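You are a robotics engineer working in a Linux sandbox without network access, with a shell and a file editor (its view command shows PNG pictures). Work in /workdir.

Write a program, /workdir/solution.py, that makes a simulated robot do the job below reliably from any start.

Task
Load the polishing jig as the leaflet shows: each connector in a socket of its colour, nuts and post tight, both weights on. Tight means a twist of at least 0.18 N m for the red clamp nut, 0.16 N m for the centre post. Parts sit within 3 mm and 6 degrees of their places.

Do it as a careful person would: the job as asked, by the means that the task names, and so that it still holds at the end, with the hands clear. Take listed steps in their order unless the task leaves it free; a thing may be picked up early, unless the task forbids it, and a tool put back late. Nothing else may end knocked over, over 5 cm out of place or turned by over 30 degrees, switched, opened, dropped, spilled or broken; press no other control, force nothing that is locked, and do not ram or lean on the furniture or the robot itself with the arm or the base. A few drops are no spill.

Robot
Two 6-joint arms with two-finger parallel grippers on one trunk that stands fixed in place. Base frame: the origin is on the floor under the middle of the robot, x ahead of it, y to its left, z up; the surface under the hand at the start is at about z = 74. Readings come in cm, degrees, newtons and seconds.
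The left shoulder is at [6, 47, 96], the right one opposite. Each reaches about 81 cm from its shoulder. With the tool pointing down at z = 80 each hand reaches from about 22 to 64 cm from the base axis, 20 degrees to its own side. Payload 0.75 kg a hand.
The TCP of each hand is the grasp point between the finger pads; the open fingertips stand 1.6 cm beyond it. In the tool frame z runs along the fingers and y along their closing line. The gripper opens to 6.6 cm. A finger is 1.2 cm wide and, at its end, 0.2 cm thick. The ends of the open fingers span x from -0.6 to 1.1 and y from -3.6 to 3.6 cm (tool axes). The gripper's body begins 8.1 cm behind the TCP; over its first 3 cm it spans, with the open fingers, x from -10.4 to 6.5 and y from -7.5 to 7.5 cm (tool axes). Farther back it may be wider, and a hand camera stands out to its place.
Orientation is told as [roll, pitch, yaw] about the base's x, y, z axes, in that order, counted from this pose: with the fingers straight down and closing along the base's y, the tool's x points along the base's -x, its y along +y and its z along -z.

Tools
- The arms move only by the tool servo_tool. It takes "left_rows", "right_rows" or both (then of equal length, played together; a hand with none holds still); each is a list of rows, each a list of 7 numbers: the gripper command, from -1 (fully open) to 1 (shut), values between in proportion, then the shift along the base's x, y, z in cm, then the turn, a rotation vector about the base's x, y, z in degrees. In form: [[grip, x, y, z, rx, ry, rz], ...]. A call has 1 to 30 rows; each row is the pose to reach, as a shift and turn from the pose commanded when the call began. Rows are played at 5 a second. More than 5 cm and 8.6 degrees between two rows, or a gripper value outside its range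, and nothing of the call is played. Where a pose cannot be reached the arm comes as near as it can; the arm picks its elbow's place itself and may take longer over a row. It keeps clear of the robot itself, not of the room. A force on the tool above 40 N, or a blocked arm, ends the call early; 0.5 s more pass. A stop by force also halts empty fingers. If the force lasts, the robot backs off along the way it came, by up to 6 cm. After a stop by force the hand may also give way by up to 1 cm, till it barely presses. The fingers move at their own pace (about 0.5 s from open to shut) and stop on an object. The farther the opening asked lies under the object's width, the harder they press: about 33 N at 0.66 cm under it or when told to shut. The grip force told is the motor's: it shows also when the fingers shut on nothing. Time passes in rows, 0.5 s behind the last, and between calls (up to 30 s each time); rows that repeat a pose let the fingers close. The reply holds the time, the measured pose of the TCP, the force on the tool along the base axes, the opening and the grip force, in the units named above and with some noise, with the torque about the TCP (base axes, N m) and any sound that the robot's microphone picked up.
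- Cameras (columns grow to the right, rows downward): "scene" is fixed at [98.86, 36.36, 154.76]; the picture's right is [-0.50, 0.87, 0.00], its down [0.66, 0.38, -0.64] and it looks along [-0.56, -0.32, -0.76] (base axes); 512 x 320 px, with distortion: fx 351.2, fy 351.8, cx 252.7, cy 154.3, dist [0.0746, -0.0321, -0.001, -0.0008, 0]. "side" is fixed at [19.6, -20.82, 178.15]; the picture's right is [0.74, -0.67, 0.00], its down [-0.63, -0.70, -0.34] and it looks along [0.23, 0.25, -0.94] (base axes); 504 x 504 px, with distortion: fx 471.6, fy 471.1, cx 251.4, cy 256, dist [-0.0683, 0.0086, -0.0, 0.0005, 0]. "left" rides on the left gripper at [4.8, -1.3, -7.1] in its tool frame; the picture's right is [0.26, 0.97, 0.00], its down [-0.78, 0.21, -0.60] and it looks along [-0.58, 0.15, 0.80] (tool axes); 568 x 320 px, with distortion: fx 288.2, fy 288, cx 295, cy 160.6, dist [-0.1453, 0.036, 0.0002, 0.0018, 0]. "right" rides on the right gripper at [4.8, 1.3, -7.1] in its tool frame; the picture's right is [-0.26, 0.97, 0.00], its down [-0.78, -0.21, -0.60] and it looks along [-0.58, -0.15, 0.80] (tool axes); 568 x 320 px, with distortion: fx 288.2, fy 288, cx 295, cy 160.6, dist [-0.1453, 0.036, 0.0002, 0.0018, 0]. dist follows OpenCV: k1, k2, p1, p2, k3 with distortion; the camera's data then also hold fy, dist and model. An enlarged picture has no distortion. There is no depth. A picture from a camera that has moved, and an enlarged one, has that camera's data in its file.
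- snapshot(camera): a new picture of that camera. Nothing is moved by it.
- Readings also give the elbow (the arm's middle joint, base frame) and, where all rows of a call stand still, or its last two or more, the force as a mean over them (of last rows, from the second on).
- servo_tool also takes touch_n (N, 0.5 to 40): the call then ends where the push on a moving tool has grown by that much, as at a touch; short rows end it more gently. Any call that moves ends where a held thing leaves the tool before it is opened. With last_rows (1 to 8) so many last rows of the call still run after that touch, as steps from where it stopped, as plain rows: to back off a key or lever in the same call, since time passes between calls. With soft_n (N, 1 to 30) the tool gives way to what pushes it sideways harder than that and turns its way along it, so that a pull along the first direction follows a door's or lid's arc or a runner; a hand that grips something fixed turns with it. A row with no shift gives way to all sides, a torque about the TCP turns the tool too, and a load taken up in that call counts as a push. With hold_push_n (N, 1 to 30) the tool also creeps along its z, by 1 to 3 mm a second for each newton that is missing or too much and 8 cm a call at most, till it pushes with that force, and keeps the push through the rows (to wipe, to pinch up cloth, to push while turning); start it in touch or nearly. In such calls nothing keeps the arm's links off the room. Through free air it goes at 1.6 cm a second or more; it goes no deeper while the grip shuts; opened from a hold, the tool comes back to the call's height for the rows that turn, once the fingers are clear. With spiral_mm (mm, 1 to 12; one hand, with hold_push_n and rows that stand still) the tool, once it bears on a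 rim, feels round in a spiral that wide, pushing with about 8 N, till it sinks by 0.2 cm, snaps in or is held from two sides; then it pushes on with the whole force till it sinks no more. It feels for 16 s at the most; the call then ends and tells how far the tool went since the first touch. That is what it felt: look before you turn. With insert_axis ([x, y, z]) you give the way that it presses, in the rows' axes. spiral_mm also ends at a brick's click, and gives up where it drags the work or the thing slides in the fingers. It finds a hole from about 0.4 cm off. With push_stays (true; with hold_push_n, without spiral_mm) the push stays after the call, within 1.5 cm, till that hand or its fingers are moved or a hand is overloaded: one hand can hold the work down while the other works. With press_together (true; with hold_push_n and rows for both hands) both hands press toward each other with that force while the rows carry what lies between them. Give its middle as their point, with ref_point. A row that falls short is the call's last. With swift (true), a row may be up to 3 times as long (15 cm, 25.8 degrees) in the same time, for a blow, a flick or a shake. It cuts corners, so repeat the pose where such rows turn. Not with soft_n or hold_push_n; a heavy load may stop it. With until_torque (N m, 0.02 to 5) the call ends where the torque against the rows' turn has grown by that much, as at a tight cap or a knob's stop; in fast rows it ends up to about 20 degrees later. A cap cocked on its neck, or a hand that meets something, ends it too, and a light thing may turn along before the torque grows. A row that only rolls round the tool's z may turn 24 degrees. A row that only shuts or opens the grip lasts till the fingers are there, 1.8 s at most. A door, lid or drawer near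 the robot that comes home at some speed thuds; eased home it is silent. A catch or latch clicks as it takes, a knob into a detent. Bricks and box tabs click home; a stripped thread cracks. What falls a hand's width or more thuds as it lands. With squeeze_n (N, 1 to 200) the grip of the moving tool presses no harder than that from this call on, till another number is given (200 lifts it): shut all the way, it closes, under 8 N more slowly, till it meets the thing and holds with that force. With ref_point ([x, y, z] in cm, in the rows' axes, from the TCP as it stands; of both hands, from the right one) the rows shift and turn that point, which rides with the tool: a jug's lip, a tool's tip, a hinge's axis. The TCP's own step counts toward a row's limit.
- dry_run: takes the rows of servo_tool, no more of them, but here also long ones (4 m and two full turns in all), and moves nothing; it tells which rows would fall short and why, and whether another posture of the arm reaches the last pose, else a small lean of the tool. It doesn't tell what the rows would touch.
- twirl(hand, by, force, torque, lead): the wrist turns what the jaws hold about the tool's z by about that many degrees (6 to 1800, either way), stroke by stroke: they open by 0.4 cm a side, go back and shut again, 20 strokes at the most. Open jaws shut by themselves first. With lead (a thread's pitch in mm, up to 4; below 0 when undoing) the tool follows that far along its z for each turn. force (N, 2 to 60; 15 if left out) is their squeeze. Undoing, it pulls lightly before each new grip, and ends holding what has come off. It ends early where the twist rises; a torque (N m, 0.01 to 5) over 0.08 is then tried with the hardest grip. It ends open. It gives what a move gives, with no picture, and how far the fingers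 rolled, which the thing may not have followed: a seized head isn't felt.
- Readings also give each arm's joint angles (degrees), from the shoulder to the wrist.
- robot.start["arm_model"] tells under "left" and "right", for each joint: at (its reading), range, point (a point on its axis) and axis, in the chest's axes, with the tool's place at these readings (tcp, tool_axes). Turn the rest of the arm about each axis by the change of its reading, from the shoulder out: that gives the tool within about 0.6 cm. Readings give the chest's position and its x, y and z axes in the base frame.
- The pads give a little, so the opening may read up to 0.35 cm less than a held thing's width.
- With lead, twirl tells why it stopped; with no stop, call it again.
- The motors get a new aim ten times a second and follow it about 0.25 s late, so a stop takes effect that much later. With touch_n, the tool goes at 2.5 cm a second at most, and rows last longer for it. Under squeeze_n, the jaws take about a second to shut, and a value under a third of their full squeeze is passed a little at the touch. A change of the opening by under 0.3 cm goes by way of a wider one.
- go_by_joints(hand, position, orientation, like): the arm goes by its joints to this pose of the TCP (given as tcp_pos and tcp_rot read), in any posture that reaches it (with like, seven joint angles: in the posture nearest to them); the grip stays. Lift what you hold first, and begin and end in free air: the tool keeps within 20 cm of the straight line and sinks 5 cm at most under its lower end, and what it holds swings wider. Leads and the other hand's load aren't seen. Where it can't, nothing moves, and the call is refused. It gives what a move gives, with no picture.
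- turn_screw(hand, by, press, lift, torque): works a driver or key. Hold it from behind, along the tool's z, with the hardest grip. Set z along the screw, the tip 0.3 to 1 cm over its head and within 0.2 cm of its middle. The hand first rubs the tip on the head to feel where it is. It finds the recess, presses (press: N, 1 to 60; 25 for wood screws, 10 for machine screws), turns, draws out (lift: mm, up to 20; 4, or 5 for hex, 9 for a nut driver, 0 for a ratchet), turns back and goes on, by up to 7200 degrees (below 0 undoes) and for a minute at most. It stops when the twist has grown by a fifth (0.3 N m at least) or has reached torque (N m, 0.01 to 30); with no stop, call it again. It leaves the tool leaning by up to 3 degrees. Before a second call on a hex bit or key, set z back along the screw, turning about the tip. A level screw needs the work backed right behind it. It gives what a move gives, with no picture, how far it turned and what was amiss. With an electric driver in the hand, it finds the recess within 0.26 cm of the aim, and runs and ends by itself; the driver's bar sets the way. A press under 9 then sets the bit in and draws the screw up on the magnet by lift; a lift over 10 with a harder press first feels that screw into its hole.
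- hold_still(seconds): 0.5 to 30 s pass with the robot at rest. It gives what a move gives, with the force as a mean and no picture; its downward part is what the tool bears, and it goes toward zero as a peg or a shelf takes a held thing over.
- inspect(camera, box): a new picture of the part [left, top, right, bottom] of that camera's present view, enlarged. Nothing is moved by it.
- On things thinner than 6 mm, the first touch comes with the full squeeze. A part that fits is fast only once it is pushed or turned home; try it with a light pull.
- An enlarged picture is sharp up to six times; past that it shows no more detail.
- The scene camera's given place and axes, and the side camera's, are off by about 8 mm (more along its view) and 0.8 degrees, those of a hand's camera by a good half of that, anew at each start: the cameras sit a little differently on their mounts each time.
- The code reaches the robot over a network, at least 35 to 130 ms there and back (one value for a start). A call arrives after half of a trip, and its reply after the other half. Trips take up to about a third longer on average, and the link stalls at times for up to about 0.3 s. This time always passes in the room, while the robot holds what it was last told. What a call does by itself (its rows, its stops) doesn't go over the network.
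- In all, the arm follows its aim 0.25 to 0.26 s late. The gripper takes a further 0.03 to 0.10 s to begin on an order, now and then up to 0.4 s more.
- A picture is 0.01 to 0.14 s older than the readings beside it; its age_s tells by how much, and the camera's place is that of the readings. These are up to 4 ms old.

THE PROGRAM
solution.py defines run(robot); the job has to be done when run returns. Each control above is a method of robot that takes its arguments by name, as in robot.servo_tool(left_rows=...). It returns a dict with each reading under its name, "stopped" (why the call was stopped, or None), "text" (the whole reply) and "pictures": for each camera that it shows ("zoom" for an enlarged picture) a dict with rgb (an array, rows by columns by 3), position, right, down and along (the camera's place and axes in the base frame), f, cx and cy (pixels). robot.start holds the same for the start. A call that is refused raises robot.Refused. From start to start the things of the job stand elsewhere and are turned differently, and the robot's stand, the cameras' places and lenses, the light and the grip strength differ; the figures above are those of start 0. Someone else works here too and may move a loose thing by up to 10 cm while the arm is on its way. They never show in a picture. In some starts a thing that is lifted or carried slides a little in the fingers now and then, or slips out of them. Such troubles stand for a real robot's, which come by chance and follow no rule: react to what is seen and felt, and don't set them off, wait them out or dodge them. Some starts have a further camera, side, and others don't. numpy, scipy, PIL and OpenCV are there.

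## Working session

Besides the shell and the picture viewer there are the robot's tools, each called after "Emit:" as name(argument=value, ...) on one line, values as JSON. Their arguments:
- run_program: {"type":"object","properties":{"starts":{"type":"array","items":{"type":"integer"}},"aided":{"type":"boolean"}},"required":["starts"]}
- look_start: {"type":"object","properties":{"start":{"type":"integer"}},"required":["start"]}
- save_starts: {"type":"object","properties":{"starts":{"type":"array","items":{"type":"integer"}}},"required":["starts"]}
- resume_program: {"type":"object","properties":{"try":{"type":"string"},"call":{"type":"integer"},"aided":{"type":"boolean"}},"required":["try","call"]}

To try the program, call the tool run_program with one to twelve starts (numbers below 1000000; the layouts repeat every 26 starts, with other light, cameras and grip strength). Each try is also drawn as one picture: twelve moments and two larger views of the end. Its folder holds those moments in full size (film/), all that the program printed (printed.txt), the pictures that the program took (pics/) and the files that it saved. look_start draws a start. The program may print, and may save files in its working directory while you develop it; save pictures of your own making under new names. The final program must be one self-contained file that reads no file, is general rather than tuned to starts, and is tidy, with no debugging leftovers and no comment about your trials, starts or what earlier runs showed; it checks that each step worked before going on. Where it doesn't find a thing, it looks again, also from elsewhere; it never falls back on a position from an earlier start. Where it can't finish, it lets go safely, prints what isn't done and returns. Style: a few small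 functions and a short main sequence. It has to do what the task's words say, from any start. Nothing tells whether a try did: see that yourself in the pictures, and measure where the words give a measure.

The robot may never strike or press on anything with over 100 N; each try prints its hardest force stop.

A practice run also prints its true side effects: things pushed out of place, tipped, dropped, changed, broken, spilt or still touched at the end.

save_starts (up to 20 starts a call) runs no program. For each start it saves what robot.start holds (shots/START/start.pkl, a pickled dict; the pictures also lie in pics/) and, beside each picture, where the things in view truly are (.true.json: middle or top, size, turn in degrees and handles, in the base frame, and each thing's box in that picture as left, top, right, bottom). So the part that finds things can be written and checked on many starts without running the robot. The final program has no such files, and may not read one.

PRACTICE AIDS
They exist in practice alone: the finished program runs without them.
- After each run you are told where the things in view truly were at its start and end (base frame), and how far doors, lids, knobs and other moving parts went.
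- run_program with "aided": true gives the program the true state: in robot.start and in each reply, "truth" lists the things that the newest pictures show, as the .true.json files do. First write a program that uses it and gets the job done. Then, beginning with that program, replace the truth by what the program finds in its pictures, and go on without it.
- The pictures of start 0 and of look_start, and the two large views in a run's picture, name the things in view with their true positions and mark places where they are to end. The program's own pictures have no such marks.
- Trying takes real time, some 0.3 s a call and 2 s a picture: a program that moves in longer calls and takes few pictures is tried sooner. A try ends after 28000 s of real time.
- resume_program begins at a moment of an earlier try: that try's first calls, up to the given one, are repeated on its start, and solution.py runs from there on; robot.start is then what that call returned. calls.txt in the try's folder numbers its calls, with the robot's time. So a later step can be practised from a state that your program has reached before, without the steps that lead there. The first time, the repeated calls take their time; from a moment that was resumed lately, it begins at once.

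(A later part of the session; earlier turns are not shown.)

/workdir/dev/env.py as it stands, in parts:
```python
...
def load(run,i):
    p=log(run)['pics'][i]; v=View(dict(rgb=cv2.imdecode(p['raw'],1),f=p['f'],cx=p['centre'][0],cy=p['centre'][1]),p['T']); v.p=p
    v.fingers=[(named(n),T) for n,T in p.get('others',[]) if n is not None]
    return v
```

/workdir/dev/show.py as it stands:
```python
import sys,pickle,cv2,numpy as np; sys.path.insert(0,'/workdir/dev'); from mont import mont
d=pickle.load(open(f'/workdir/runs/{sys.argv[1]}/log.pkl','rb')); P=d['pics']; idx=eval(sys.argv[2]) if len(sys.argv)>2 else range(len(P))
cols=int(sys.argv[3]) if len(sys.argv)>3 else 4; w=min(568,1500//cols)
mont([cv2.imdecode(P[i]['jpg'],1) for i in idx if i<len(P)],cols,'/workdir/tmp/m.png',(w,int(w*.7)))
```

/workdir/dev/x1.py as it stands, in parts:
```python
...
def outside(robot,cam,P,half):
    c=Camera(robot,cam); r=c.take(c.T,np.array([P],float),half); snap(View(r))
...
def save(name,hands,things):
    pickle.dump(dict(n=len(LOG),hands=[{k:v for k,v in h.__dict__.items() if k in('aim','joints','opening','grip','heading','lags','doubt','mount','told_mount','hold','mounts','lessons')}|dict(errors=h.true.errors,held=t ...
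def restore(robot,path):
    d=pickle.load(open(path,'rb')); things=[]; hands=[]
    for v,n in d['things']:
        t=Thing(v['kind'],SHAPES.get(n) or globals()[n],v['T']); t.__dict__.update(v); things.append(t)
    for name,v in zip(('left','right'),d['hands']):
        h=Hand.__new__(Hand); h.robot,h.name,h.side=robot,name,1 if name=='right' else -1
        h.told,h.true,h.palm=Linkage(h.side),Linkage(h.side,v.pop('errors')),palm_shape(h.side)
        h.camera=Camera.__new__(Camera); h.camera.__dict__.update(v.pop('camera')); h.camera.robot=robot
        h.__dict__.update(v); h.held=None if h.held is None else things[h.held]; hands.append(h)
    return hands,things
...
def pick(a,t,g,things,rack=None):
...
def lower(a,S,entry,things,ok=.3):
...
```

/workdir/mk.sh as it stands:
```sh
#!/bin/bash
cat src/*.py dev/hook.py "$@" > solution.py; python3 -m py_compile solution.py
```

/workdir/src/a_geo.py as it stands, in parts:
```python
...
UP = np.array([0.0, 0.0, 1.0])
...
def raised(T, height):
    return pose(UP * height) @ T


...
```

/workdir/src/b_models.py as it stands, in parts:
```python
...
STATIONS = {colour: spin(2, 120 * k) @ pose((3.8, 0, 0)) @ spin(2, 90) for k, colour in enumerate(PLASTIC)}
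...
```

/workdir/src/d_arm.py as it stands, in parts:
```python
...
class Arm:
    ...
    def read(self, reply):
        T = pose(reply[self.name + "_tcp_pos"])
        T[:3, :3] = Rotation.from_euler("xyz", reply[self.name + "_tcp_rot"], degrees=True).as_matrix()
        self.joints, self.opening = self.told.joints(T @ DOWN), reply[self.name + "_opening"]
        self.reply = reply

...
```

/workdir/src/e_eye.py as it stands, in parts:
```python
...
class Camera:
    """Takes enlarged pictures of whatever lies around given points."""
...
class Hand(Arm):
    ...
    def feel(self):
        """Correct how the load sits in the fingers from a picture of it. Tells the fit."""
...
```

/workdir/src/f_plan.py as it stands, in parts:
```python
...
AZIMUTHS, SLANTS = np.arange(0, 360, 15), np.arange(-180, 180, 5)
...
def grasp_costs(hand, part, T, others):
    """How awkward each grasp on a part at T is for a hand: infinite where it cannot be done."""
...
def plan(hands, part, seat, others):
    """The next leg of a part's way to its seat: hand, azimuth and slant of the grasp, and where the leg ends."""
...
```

Emit:
run_program(starts=[0], aided=true)

```text
start 0: the program ran to its end; ended at 476 s after 328 calls; force stops 0; side effects: none; picture: runs/019_start0/film.png
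truly, at the start (base frame, cm): blue stub connector middle [44.1, 27.7, 76.9], turned -92.0 degrees; blue stub connector middle [48.0, 24.0, 76.9], turned -92.0 degrees; clamp bar middle [26.8, 18.7, 74.4], turned -125.0 degrees; beige stub connector middle [44.0, 24.1, 76.9], turned -92.0 degrees; beige stub connector middle [48.2, 31.2, 76.9], turned -92.0 degrees; clamp bar middle [62.1, 34.4, 74.4], turned -115.0 degrees; teal stub connector middle [44.2, 31.3, 76.9], turned -92.0 degrees; teal stub connector middle [48.1, 27.6, 76.9], turned -92.0 degrees; clamp bar middle [59.2, 19.3, 74.4], turned 163.0 degrees; ring weight middle [61.5, -21.2, 74.7], turned -85.0 degrees; ring weight middle [53.3, -37.1, 74.7], turned 66.0 degrees; red clamp nut middle [61.9, -4.7, 75.4], turned 28.0 degrees; red clamp nut middle [43.1, -34.7, 75.4], turned -76.0 degrees; red clamp nut middle [55.7, -9.3, 75.4], turned -154.0 degrees; centre post middle [34.7, -21.3, 79.8], turned -75.0 degrees; connector rack middle [46.1, 27.7, 74.7], turned -92.0 degrees
truly, at the end (base frame, cm): blue stub connector middle [54.9, 0.0, 78.5], turned 90.0 degrees; blue stub connector middle [54.9, 3.8, 78.5], turned -90.0 degrees; clamp bar middle [54.9, 1.9, 79.1], turned -91.0 degrees; beige stub connector middle [50.8, 6.3, 78.5], turned 30.0 degrees; beige stub connector middle [47.5, 4.3, 78.5], turned 30.0 degrees; clamp bar middle [49.1, 5.2, 79.1], turned -149.0 degrees; teal stub connector middle [47.5, -0.4, 78.5], turned -30.0 degrees; teal stub connector middle [50.8, -2.3, 78.5], turned -30.0 degrees; clamp bar middle [49.1, -1.4, 79.1], turned 150.0 degrees; ring weight middle [61.5, -21.2, 74.7], turned -85.0 degrees; ring weight middle [53.3, -37.1, 74.7], turned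 66.0 degrees; red clamp nut middle [61.9, -4.7, 75.4], turned 28.0 degrees; red clamp nut middle [43.1, -34.7, 75.4], turned -76.0 degrees; red clamp nut middle [55.7, -9.3, 75.4], turned -154.0 degrees; centre post middle [34.7, -21.3, 79.8], turned -75.0 degrees; connector rack middle [46.8, 27.6, 74.7], turned -93.0 degrees
IG 0.96/338 [ 0.04  0.    0.02 -0.01  0.01 -0.01]
    #74 c282 bar 0.96/250 [ 0.   -0.    0.01 -0.4  -0.23  0.03]
    peck 0 [ 0.09 -0.08  2.23  0.95  0.37  0.12]
       [-0.06  0.07  1.65  1.44  0.88  0.41] [ 0.04 -0.85 -0.16  0.13 -0.18  0.3 ] [-6.3, 8.5, -0.5]
       [ 0.06 -0.06  1.12  1.52  0.93  0.43] [ 0.03 -1.46  1.15  0.01 -1.15  0.49] [-7.8, 8.0, 1.1]
       [ 0.02 -0.06  0.62  1.59  1.2   0.69] [ 0.06 -0.87  0.02 -0.14 -0.13  0.32] [0.1, 0.1, 0.7]
       [-0.02 -0.02  0.21  1.71  1.38  0.75] [ 0.05 -0.57 -0.37 -0.23 -0.29  0.24] [-4.7, 4.4, 0.6]
       [ 0.04 -0.05  0.06  1.68  1.24  0.83] [ 0.03 -0.44 -0.15 -0.11 -0.49  0.2 ] [-2.4, 2.7, 2.6]
       [ 0.06 -0.07  0.    1.61  1.19  1.  ] [ 0.04 -0.3  -0.25  0.01 -0.4   0.05] [-1.4, 2.1, 4.5]
       [ 0.08 -0.07 -0.02  1.6   1.19  0.7 ] [ 0.05  0.02 -0.53 -0.   -0.31  0.05] [-3.0, 3.5, 5.7]
    #75 c299 bar 0.91/244 [-0.04  0.02  0.14  0.44 -0.06 -0.06]
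  end [ 0.03 -0.05  0.12  2.03  1.13  0.65]
bar left 180 20 [49.1  -1.29 78.66]
    #76 c302 bar 1.00/289 [-0.    0.06  0.    0.51  0.33 -0.22]
    #77 c304 bar 1.00/305 [-0.   -0.03 -0.02  0.21 -0.14 -0.03]
  gripped 1.74 1.8 [ 0.   -0.03  0.02 -0.11 -0.07  0.07] [ 0.01 -0.04  0.12  0.18  0.23 -0.04]
    #78 c309 bar 0.93/239 [ 0.07 -0.   -0.05  0.54 -0.55  0.16]
    #79 c311 JIG 0.91/362 [-0.01  0.03  0.01 -0.01 -0.01 -0.03]
    #80 c313 bar 0.85/241 [ 0.02 -0.02 -0.02 -0.91  0.28 -0.09]
    peck 0 [-0.01 -0.02  2.37  0.25  0.28 -0.26]
       [ 0.08 -0.06  2.09  0.01  0.18  0.18] [ 0.05 -0.46 -0.42 -0.1  -0.03 -0.03] [-0.1, 0.2, 1.3]
       [-0.12  0.06  1.56  0.5   0.71 -0.05] [ 0.02 -0.64 -0.37  0.01 -0.4  -0.03] [-7.5, 7.5, -0.1]
       [ 0.11 -0.13  1.48  0.09  0.14  0.03] [ 0.02 -0.44 -0.1  -0.04 -0.24  0.14] [1.3, -0.8, 1.8]
       [ 0.02 -0.03  0.98  0.45  0.39  0.01] [ 0.02 -0.42 -0.41  0.04  0.11  0.29] [-0.5, 1.3, 1.3]
       [-0.03  0.03  0.59  0.68  0.6   0.05] [ 0.04 -0.6  -0.25 -0.   -0.5   0.23] [-5.7, 7.0, 1.6]
       [-0.04  0.02  0.13  0.72  0.69 -0.04] [ 0.05 -0.61 -0.37 -0.21 -0.35  0.39] [-3.5, 3.6, 0.7]
       [ 0.03 -0.08 -0.    0.54  0.56 -0.08] [ 0.03 -0.46 -0.1  -0.2  -0.49  0.41] [-5.8, 6.6, 3.7]
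       [ 0.1  -0.13 -0.01  0.37  0.43 -0.01] [ 0.06 -0.3  -0.34 -0.18  0.07  0.33] [-2.6, 2.7, 3.3]
       [ 0.09 -0.13 -0.03  0.55  0.56  0.02] [ 0.02 -0.41  0.26 -0.01 -0.46  0.33] [-8.2, 9.5, 5.2]
    #81 c327 bar 0.97/213 [-0.06  0.05  0.1   0.76 -1.39  0.02]
  end [ 0.03 -0.08  0.07  1.31 -0.83  0.05]
CHECKPOINT bars 328
```

```bash
cd /workdir && grep -v '^       \[' runs/019_start0/printed.txt | sed -n '2,200p' | cut -c1-110 | head -120; cat > dev/e11.py <<'EOF'
def tq(a): return np.array(a.reply[a.name+'_torque'])
def run1(robot):
    hands,things=restore(robot,'/workdir/runs/019_start0/state_bars.pkl'); jig=things[0]
    p=next(t for t in things if t.kind=='nut' and abs(t.T[0,3]-43)<2); S=raised(jig.T@STATIONS['teal'],3.26)
    a,g,E=plan(hands,p,S,[t for t in things if t is not p]); print('nut',a.name,AZIMUTHS[g[0]],SLANTS[g[1]],E[:3,3])
    pick(a,p,g,things)
    c=grasp_costs(a,p,S,[t for t in things if t is not p])[:,g[1]]; print(c)
    lower(a,E,.64,things,ok=.7); outside(robot,'scene',S[:3,3]+UP*1.5,3); a.feel()
    save('nut',hands,things)
EOF
./mk.sh dev/x1.py dev/e11.py
```

```text
mount True [ 5.02 -1.08 -7.19]
    #1 c5 JIG 0.89/1096 [ 0.4  -1.02  0.85 -1.67 -2.76  0.39]
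    #2 c7 JIG 0.95/1049 [-0.03  0.08 -0.17  0.18  0.11 -0.04]
    #3 c9 JIG 0.97/1029 [ 0.01 -0.01 -0.04  0.02  0.03 -0.01]
    #4 c11 JIG 0.95/1015 [ 0.03  0.02  0.   -0.03  0.05 -0.01]
    #5 c13 JIG 0.93/908 [-0.01  0.    0.01 -0.02 -0.02  0.01]
    #6 c15 JIG 0.94/1008 [-0.02 -0.   -0.   -0.01  0.02  0.01]
    #7 c17 JIG 0.90/1020 [-0.02  0.02  0.02 -0.04  0.02 -0.01]
    #8 c19 JIG 0.94/1044 [-0.01  0.03  0.03  0.01 -0.02 -0.01]
    #9 c21 6.6 0.90/226 [ 0.16 -0.3  -0.28 -0.81  0.52 -1.15]
mount True [ 5.03  1.34 -7.33]
    #10 c23 JIG 0.87/1094 [ 0.48 -1.56 -0.83 -3.07  1.03 -1.14]
    #11 c25 JIG 0.91/1035 [ 0.15 -0.23  0.2   0.06 -0.64 -0.11]
    #12 c27 JIG 0.33/1045 [-0.32 -0.38 -0.09  0.03  0.01  0.11]
    #13 c29 JIG 0.92/953 [ 0.12  0.16 -0.11 -0.31  0.33  0.08]
    #14 c31 JIG 0.88/896 [-0.   -0.05 -0.01  0.08 -0.06  0.01]
    #15 c33 JIG 0.94/1051 [ 0.11  0.19  0.03 -0.05 -0.02  0.04]
    #16 c35 JIG 0.93/1041 [ 0.06  0.08  0.05  0.01 -0.09  0.05]
    #17 c37 JIG 0.89/1041 [ 0.09  0.09  0.06 -0.04 -0.01 -0.04]
CHECKPOINT cal 38
blue left 195 30 [54.8  0.1 76.2]
    #18 c42 RACK 0.96/386 [ 0.02 -0.09  0.01 -0.23 -0.05  0.24]
    #19 c43 blue 0.96/164 [-0.02  0.11  0.    0.59  0.26  0.12]
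    #20 c45 blue 0.98/176 [-0.03  0.   -0.01  0.25  0.12  0.11]
  gripped 0.36 0.53 [ 0.05 -0.03 -0.   -0.05 -0.2   0.  ] [ 0.04 -0.03 -0.02 -0.12 -0.2  -0.32]
    #21 c50 blue 0.91/152 [-0.06  0.03  0.03  0.57  1.01 -0.28]
    #22 c53 JIG 0.95/313 [-0.   -0.07 -0.03 -0.03  0.1   0.07]
    #23 c55 blue 0.78/153 [-0.04 -0.01 -0.01 -0.16  0.86  0.48]
    peck 0 [ 0.06  0.05  1.31  0.06 -0.24 -0.09]
    #24 c64 blue 0.93/152 [-0.03  0.13  0.06 -0.61 -0.28 -0.44]
  end [ 0.07 -0.01  0.02 -0.71 -0.38 -0.51]
blue left 15 25 [54.8  3.9 76.2]
    #25 c67 RACK 0.96/194 [-0.    0.09 -0.03  0.48  0.02 -0.08]
    #26 c68 blue 0.98/175 [ 0.01 -0.06 -0.01 -0.88 -0.24 -0.16]
    #27 c70 blue 0.98/177 [-0.02 -0.02 -0.02 -0.21 -0.04 -0.06]
  gripped 0.36 0.53 [ 0.03 -0.01  0.03 -0.1  -0.02  0.1 ] [-0.01 -0.    0.15 -0.13  0.01 -0.05]
    #28 c75 blue 0.95/173 [-0.02 -0.    0.03  0.    0.67  0.31]
    #29 c77 JIG 0.96/616 [-0.    0.01 -0.02  0.01  0.02 -0.  ]
    #30 c79 blue 0.89/174 [ 0.    0.   -0.   -0.08 -0.11  0.26]
    peck 0 [ 0.01  0.01  1.14  0.01 -0.23  0.02]
    #31 c87 blue 0.85/183 [-0.01  0.08 -0.   -0.57  0.3  -0.41]
  end [ 0.12 -0.09 -0.04 -0.29 -0.14 -0.34]
beige left 345 15 [50.75  6.24 76.2 ]
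    #32 c90 RACK 0.95/312 [ 0.12 -0.05  0.05  0.18 -0.05  0.87]
    #33 c91 beige 0.85/201 [-0.01  0.05 -0.01 -0.64  0.14  1.11]
    #34 c93 beige 0.86/204 [-0.02 -0.04  0.   -0.21 -0.01  0.22]
  gripped 0.36 0.53 [ 0.03 -0.02  0.01  0.01  0.    0.2 ] [ 0.05  0.    0.07 -0.25 -0.14 -0.18]
    #35 c98 beige 0.84/177 [ 0.05 -0.02  0.   -0.43 -0.45 -1.13]
    #36 c101 JIG 0.95/527 [-0.    0.01 -0.01 -0.02  0.05 -0.14]
    #37 c103 beige 0.64/183 [-0.    0.04  0.04  0.72 -0.21 -1.77]
    #38 c103 beige 0.79/184 [-0.09 -0.08  0.21  0.2  -1.29 -9.67]
    peck 0 [ 0.   -0.02  1.15  0.13  0.53  0.07]
    #39 c116 beige 0.86/201 [-0.16  0.16  0.05  0.15 -0.67  0.69]
  end [-0.   -0.01  0.23  0.12 -0.69  0.6 ]
beige left 330 15 [47.45  4.34 76.2 ]
    #40 c120 RACK 0.86/639 [ 0.07 -0.01 -0.01 -0.07 -0.08  0.2 ]
    #41 c121 beige 0.93/161 [-0.   -0.01 -0.02 -0.56  0.18  0.04]
    #42 c123 beige 0.94/160 [-0.03 -0.02 -0.02 -0.18  0.08  0.1 ]
  gripped 0.39 0.53 [ 0.04 -0.01  0.07 -0.05 -0.08  0.02] [ 0.1  -0.01  0.11  0.27  0.85 -0.35]
    #43 c133 beige 0.84/159 [ 0.02 -0.01  0.03 -0.22 -0.03  0.88]
    #44 c136 JIG 0.97/726 [ 0.02  0.02 -0.01 -0.01  0.02 -0.12]
    #45 c138 beige 0.75/160 [-0.02 -0.01  0.01 -0.11  0.11 -0.13]
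    peck 0 [ 0.02 -0.01  1.35 -0.1   0.06  0.05]
    peck 1 [-0.02  0.    1.4  -0.2   0.26  0.02]
    #47 c157 beige 0.84/166 [-0.15  0.15  0.04  0.5  -0.53  0.29]
  end [ 0.01  0.02  0.06  0.02 -0.38  0.16]
teal left 345 20 [47.45 -0.34 76.2 ]
    #48 c161 RACK 0.92/601 [ 0.13 -0.01  0.    0.01  0.09 -1.03]
    #49 c162 teal 0.89/204 [ 0.05  0.02 -0.   -0.69  0.07  0.75]
    #50 c164 teal 0.91/192 [ 0.02 -0.01 -0.01 -0.39  0.08 -0.05]
  gripped 0.33 0.53 [ 0.04 -0.01  0.03 -0.03 -0.09 -0.07] [ 0.05  0.04 -0.01  0.21  0.88 -0.43]
    #51 c173 teal 0.91/140 [-0.02 -0.04  0.08 -0.37  0.41 -8.03]
    #52 c176 JIG 0.97/667 [ 0.04  0.01 -0.01 -0.03  0.02 -0.09]
    #53 c178 teal 0.91/181 [-0.02 -0.01 -0.01 -0.14  0.27 -2.28]
    peck 0 [0.03 0.03 1.3  0.19 0.03 0.1 ]
    #54 c188 teal 0.69/174 [-0.26  0.2   0.24 -1.33 -0.87  5.22]
  end [-0.13  0.01  0.29 -1.43 -0.78  5.23]
teal left 0 30 [50.75 -2.24 76.2 ]
    #55 c192 RACK 0.90/457 [ 0.17  0.03 -0.    0.05 -0.   -0.88]
    #56 c193 teal 0.91/190 [ 0.03 -0.02 -0.   -0.75 -0.03 -0.78]
    #57 c195 teal 0.91/206 [ 0.02 -0.03 -0.02 -0.28 -0.18  0.63]
  gripped 0.39 0.53 [ 0.03  0.    0.03 -0.01 -0.09 -0.05] [ 0.04  0.03  0.09  0.04  0.19 -0.18]
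    #58 c201 teal 0.85/177 [-0.03 -0.03  0.   -0.54  1.21  5.09]
    #59 c204 JIG 0.98/451 [ 0.01  0.   -0.01  0.03 -0.   -0.04]
    #60 c206 teal 0.82/157 [ 0.03 -0.02 -0.   -0.32 -0.57 -2.34]
    peck 0 [ 0.06  0.    1.3   0.13  0.16 -0.11]
    peck 1 [-0.02  0.07  1.36 -0.04  0.02  0.06]
    #62 c219 teal 0.89/196 [-0.16  0.18  0.01  3.33  2.66 -2.78]
    peck 2 [-0.01  0.06  1.5   0.17 -0.12  0.1 ]
    #63 c231 teal 0.87/158 [-0.17  0.11  0.13 -0.6  -0.75 -0.9 ]
  end [-0.04  0.06  0.13 -0.56 -1.19 -0.63]
CHECKPOINT cons 231
bar left 0 35 [54.8   2.   78.66]
    #64 c235 bar 0.98/312 [ 0.01 -0.11 -0.05 -0.18 -0.54 -0.52]
    #65 c237 bar 0.99/312 [-0.02 -0.08 -0.01 -0.16  0.01 -0.03]
  gripped 1.71 1.8 [ 0.03  0.02  0.02 -0.    0.   -0.1 ] [ 0.05 -0.07  0.22  1.24  0.23 -1.41]
    #66 c247 bar 0.97/197 [-0.01 -0.04 -0.    0.26  0.12 -0.42]
    #67 c249 JIG 0.99/404 [ 0.02 -0.01 -0.02  0.03 -0.04 -0.1 ]
    #68 c251 bar 0.94/199 [ 0.01 -0.01 -0.01  0.13  0.05  0.07]
    peck 0 [ 0.12 -0.01  2.32  0.24 -0.26  0.16]
    #69 c266 bar 0.95/174 [-0.02 -0.01  0.01 -0.82 -0.58 -0.67]
  end [ 0.09 -0.18 -0.01 -0.1  -0.43 -0.99]
bar left 180 15 [49.1   5.29 78.66]
    #70 c270 bar 1.00/304 [-0.06  0.12  0.01 -0.    0.33 -0.18]
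    #71 c272 bar 1.00/312 [ 0.   -0.04 -0.04  0.31  0.38 -0.06]
  gripped 1.74 1.8 [ 0.06 -0.02  0.17  0.13  0.05  0.12] [ 0.06 -0.04 -0.03 -0.12  0.25  0.1 ]
    #72 c278 bar 0.93/250 [0.01 0.06 0.18 0.89 0.92 0.43]
    #73 c280 JIG 0.96/338 [ 0.04  0.    0.02 -0.01  0.01 -0.01]
    #74 c282 bar 0.96/250 [ 0.   -0.    0.01 -0.4  -0.23  0.03]
    peck 0 [ 0.09 -0.08  2.23  0.95  0.37  0.12]
    #75 c299 bar 0.91/244 [-0.04  0.02  0.14  0.44 -0.06 -0.06]
  end [ 0.03 -0.05  0.12  2.03  1.13  0.65]
bar left 180 20 [49.1  -1.29 78.66]
    #76 c302 bar 1.00/289 [-0.    0.06  0.    0.51  0.33 -0.22]
    #77 c304 bar 1.00/305 [-0.   -0.03 -0.02  0.21 -0.14 -0.03]
  gripped 1.74 1.8 [ 0.   -0.03  0.02 -0.11 -0.07  0.07] [ 0.01 -0.04  0.12  0.18  0.23 -0.04]
    #78 c309 bar 0.93/239 [ 0.07 -0.   -0.05  0.54 -0.55  0.16]
    #79 c311 JIG 0.91/362 [-0.01  0.03  0.01 -0.01 -0.01 -0.03]
    #80 c313 bar 0.85/241 [ 0.02 -0.02 -0.02 -0.91  0.28 -0.09]
    peck 0 [-0.01 -0.02  2.37  0.25  0.28 -0.26]
```

Emit:
resume_program(try="019_start0", call=328, aided=true)

```text
start 0: the program crashed; ended at 510 s after 20 calls; force stops 0; side effects: jig nut is still touched; picture: runs/020_start0/film.png
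truly, at the start (base frame, cm): blue stub connector middle [44.1, 27.7, 76.9], turned -92.0 degrees; blue stub connector middle [48.0, 24.0, 76.9], turned -92.0 degrees; clamp bar middle [26.8, 18.7, 74.4], turned -125.0 degrees; beige stub connector middle [44.0, 24.1, 76.9], turned -92.0 degrees; beige stub connector middle [48.2, 31.2, 76.9], turned -92.0 degrees; clamp bar middle [62.1, 34.4, 74.4], turned -115.0 degrees; teal stub connector middle [44.2, 31.3, 76.9], turned -92.0 degrees; teal stub connector middle [48.1, 27.6, 76.9], turned -92.0 degrees; clamp bar middle [59.2, 19.3, 74.4], turned 163.0 degrees; ring weight middle [61.5, -21.2, 74.7], turned -85.0 degrees; ring weight middle [53.3, -37.1, 74.7], turned 66.0 degrees; red clamp nut middle [61.9, -4.7, 75.4], turned 28.0 degrees; red clamp nut middle [43.1, -34.7, 75.4], turned -76.0 degrees; red clamp nut middle [55.7, -9.3, 75.4], turned -154.0 degrees; centre post middle [34.7, -21.3, 79.8], turned -75.0 degrees; connector rack middle [46.1, 27.7, 74.7], turned -92.0 degrees
truly, at the end (base frame, cm): blue stub connector middle [54.9, 0.1, 78.5], turned 90.0 degrees; blue stub connector middle [54.9, 3.9, 78.5], turned -90.0 degrees; clamp bar middle [54.9, 1.9, 79.1], turned -91.0 degrees; beige stub connector middle [50.8, 6.3, 78.5], turned 30.0 degrees; beige stub connector middle [47.5, 4.4, 78.5], turned 30.0 degrees; clamp bar middle [49.2, 5.3, 79.1], turned -149.0 degrees; teal stub connector middle [47.5, -0.3, 78.5], turned -30.0 degrees; teal stub connector middle [50.8, -2.3, 78.5], turned -30.0 degrees; clamp bar middle [49.1, -1.4, 79.1], turned 150.0 degrees; ring weight middle [61.5, -21.2, 74.7], turned -85.0 degrees; ring weight middle [53.3, -37.1, 74.7], turned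 66.0 degrees; red clamp nut middle [61.9, -4.7, 75.4], turned 28.0 degrees; red clamp nut middle [49.1, -1.3, 81.4], turned -179.0 degrees; red clamp nut middle [55.7, -9.3, 75.4], turned -154.0 degrees; centre post middle [34.7, -21.3, 79.8], turned -75.0 degrees; jig plate middle [51.0, 2.0, 77.5], turned -90.0 degrees
nut right 180 25 [49.1  -1.29 79.46]
    #0 c4 nut 0.92/283 [ 0.02  0.01  0.08 -0.03 -0.21  0.03]
    #1 c6 nut 0.88/278 [-0.    0.02  0.02 -0.06  0.05 -0.  ]
  gripped 2.43 2.56 [ 0.03  0.    0.03 -0.09  0.07 -0.26] [ 0.04 -0.    0.03  0.08 -0.16  0.22]
    #2 c11 nut 0.21/259 [ 0.15  0.08  0.03  1.91 -1.42  5.18]
    #3 c11 nut 0.90/246 [ 0.35  0.1   0.05  0.01 -1.56 12.85]
[ inf 2.92 0.96 0.71 0.81 2.35  inf 2.03 1.65  inf  inf  inf  inf  inf  inf  inf  inf  inf  inf  inf  inf  inf  inf  inf]
    #4 c14 JIG 0.95/307 [ 0.08 -0.08  0.03 -0.06 -0.09 -0.16]
    #5 c16 nut 0.81/246 [-0.01  0.01  0.    0.19 -0.08 -0.32]
    peck 0 [-0.    0.    0.75  0.15  0.38 -0.22]
       [ 0.01 -0.03  0.49 -0.12  0.37 -0.14] [-0.02 -0.3  -0.24  0.01 -0.61 -0.25] [-10.3, -12.4, 3.8]
       [ 0.01 -0.04  0.48 -0.12  0.47 -0.14] [ 0.04  0.05 -0.42 -0.11 -0.64  0.39] [-7.7, -9.7, 6.1]
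       [ 0.01 -0.03  0.48 -0.12  0.47 -0.14] [ 0.    0.3  -0.45 -0.   -0.79  0.27] [-7.8, -9.6, 9.5]
Traceback (most recent call last):
  File "solution.py", line 976, in run
    try: run1(Spy(robot))
         ~~~~^^^^^^^^^^^^
  File "solution.py", line 1064, in run1
    lower(a,E,.64,things,ok=.7); outside(robot,'scene',S[:3,3]+UP*1.5,3); a.feel()
                                 ~~~~~~~^^^^^^^^^^^^^^^^^^^^^^^^^^^^^^^^
  File "solution.py", line 993, in outside
    c=Camera(robot,cam); r=c.take(c.T,np.array([P],float),half); snap(View(r))
  File "solution.py", line 631, in __init__
    first = robot.start["pictures"][name]
            ~~~~~~~~~~~~~~~~~~~~~~~^^^^^^
KeyError: 'scene'
```

```bash
cd /workdir && python3 - <<'EOF'
p='dev/x1.py'; s=open(p).read()
s=s.replace("c=Camera(robot,cam); r=","c=Camera(type('R',(),dict(start=START or robot.start)),cam); c.robot=robot; r=")
s=s.replace("REC=[]\n","REC=[]; START={}\n")
s=s.replace("    d=pickle.load(open(path,'rb')); things=[]","    START.update(pickle.load(open('/workdir/shots/%d/start.pkl'%(int(path.split('start')[1].split('/')[0])%26),'rb')))\n    d=pickle.load(open(path,'rb')); things=[]")
open(p,'w').write(s)
EOF
python3 dev/show.py 020_start0 'range(8)' 4; cp tmp/m.png tmp/m2.png; python3 dev/show.py 019_start0 '[12,37,38,39,51,53,54,58,60,61,62,63,66,69,72,75]' 4
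```

```text
(no output)
```

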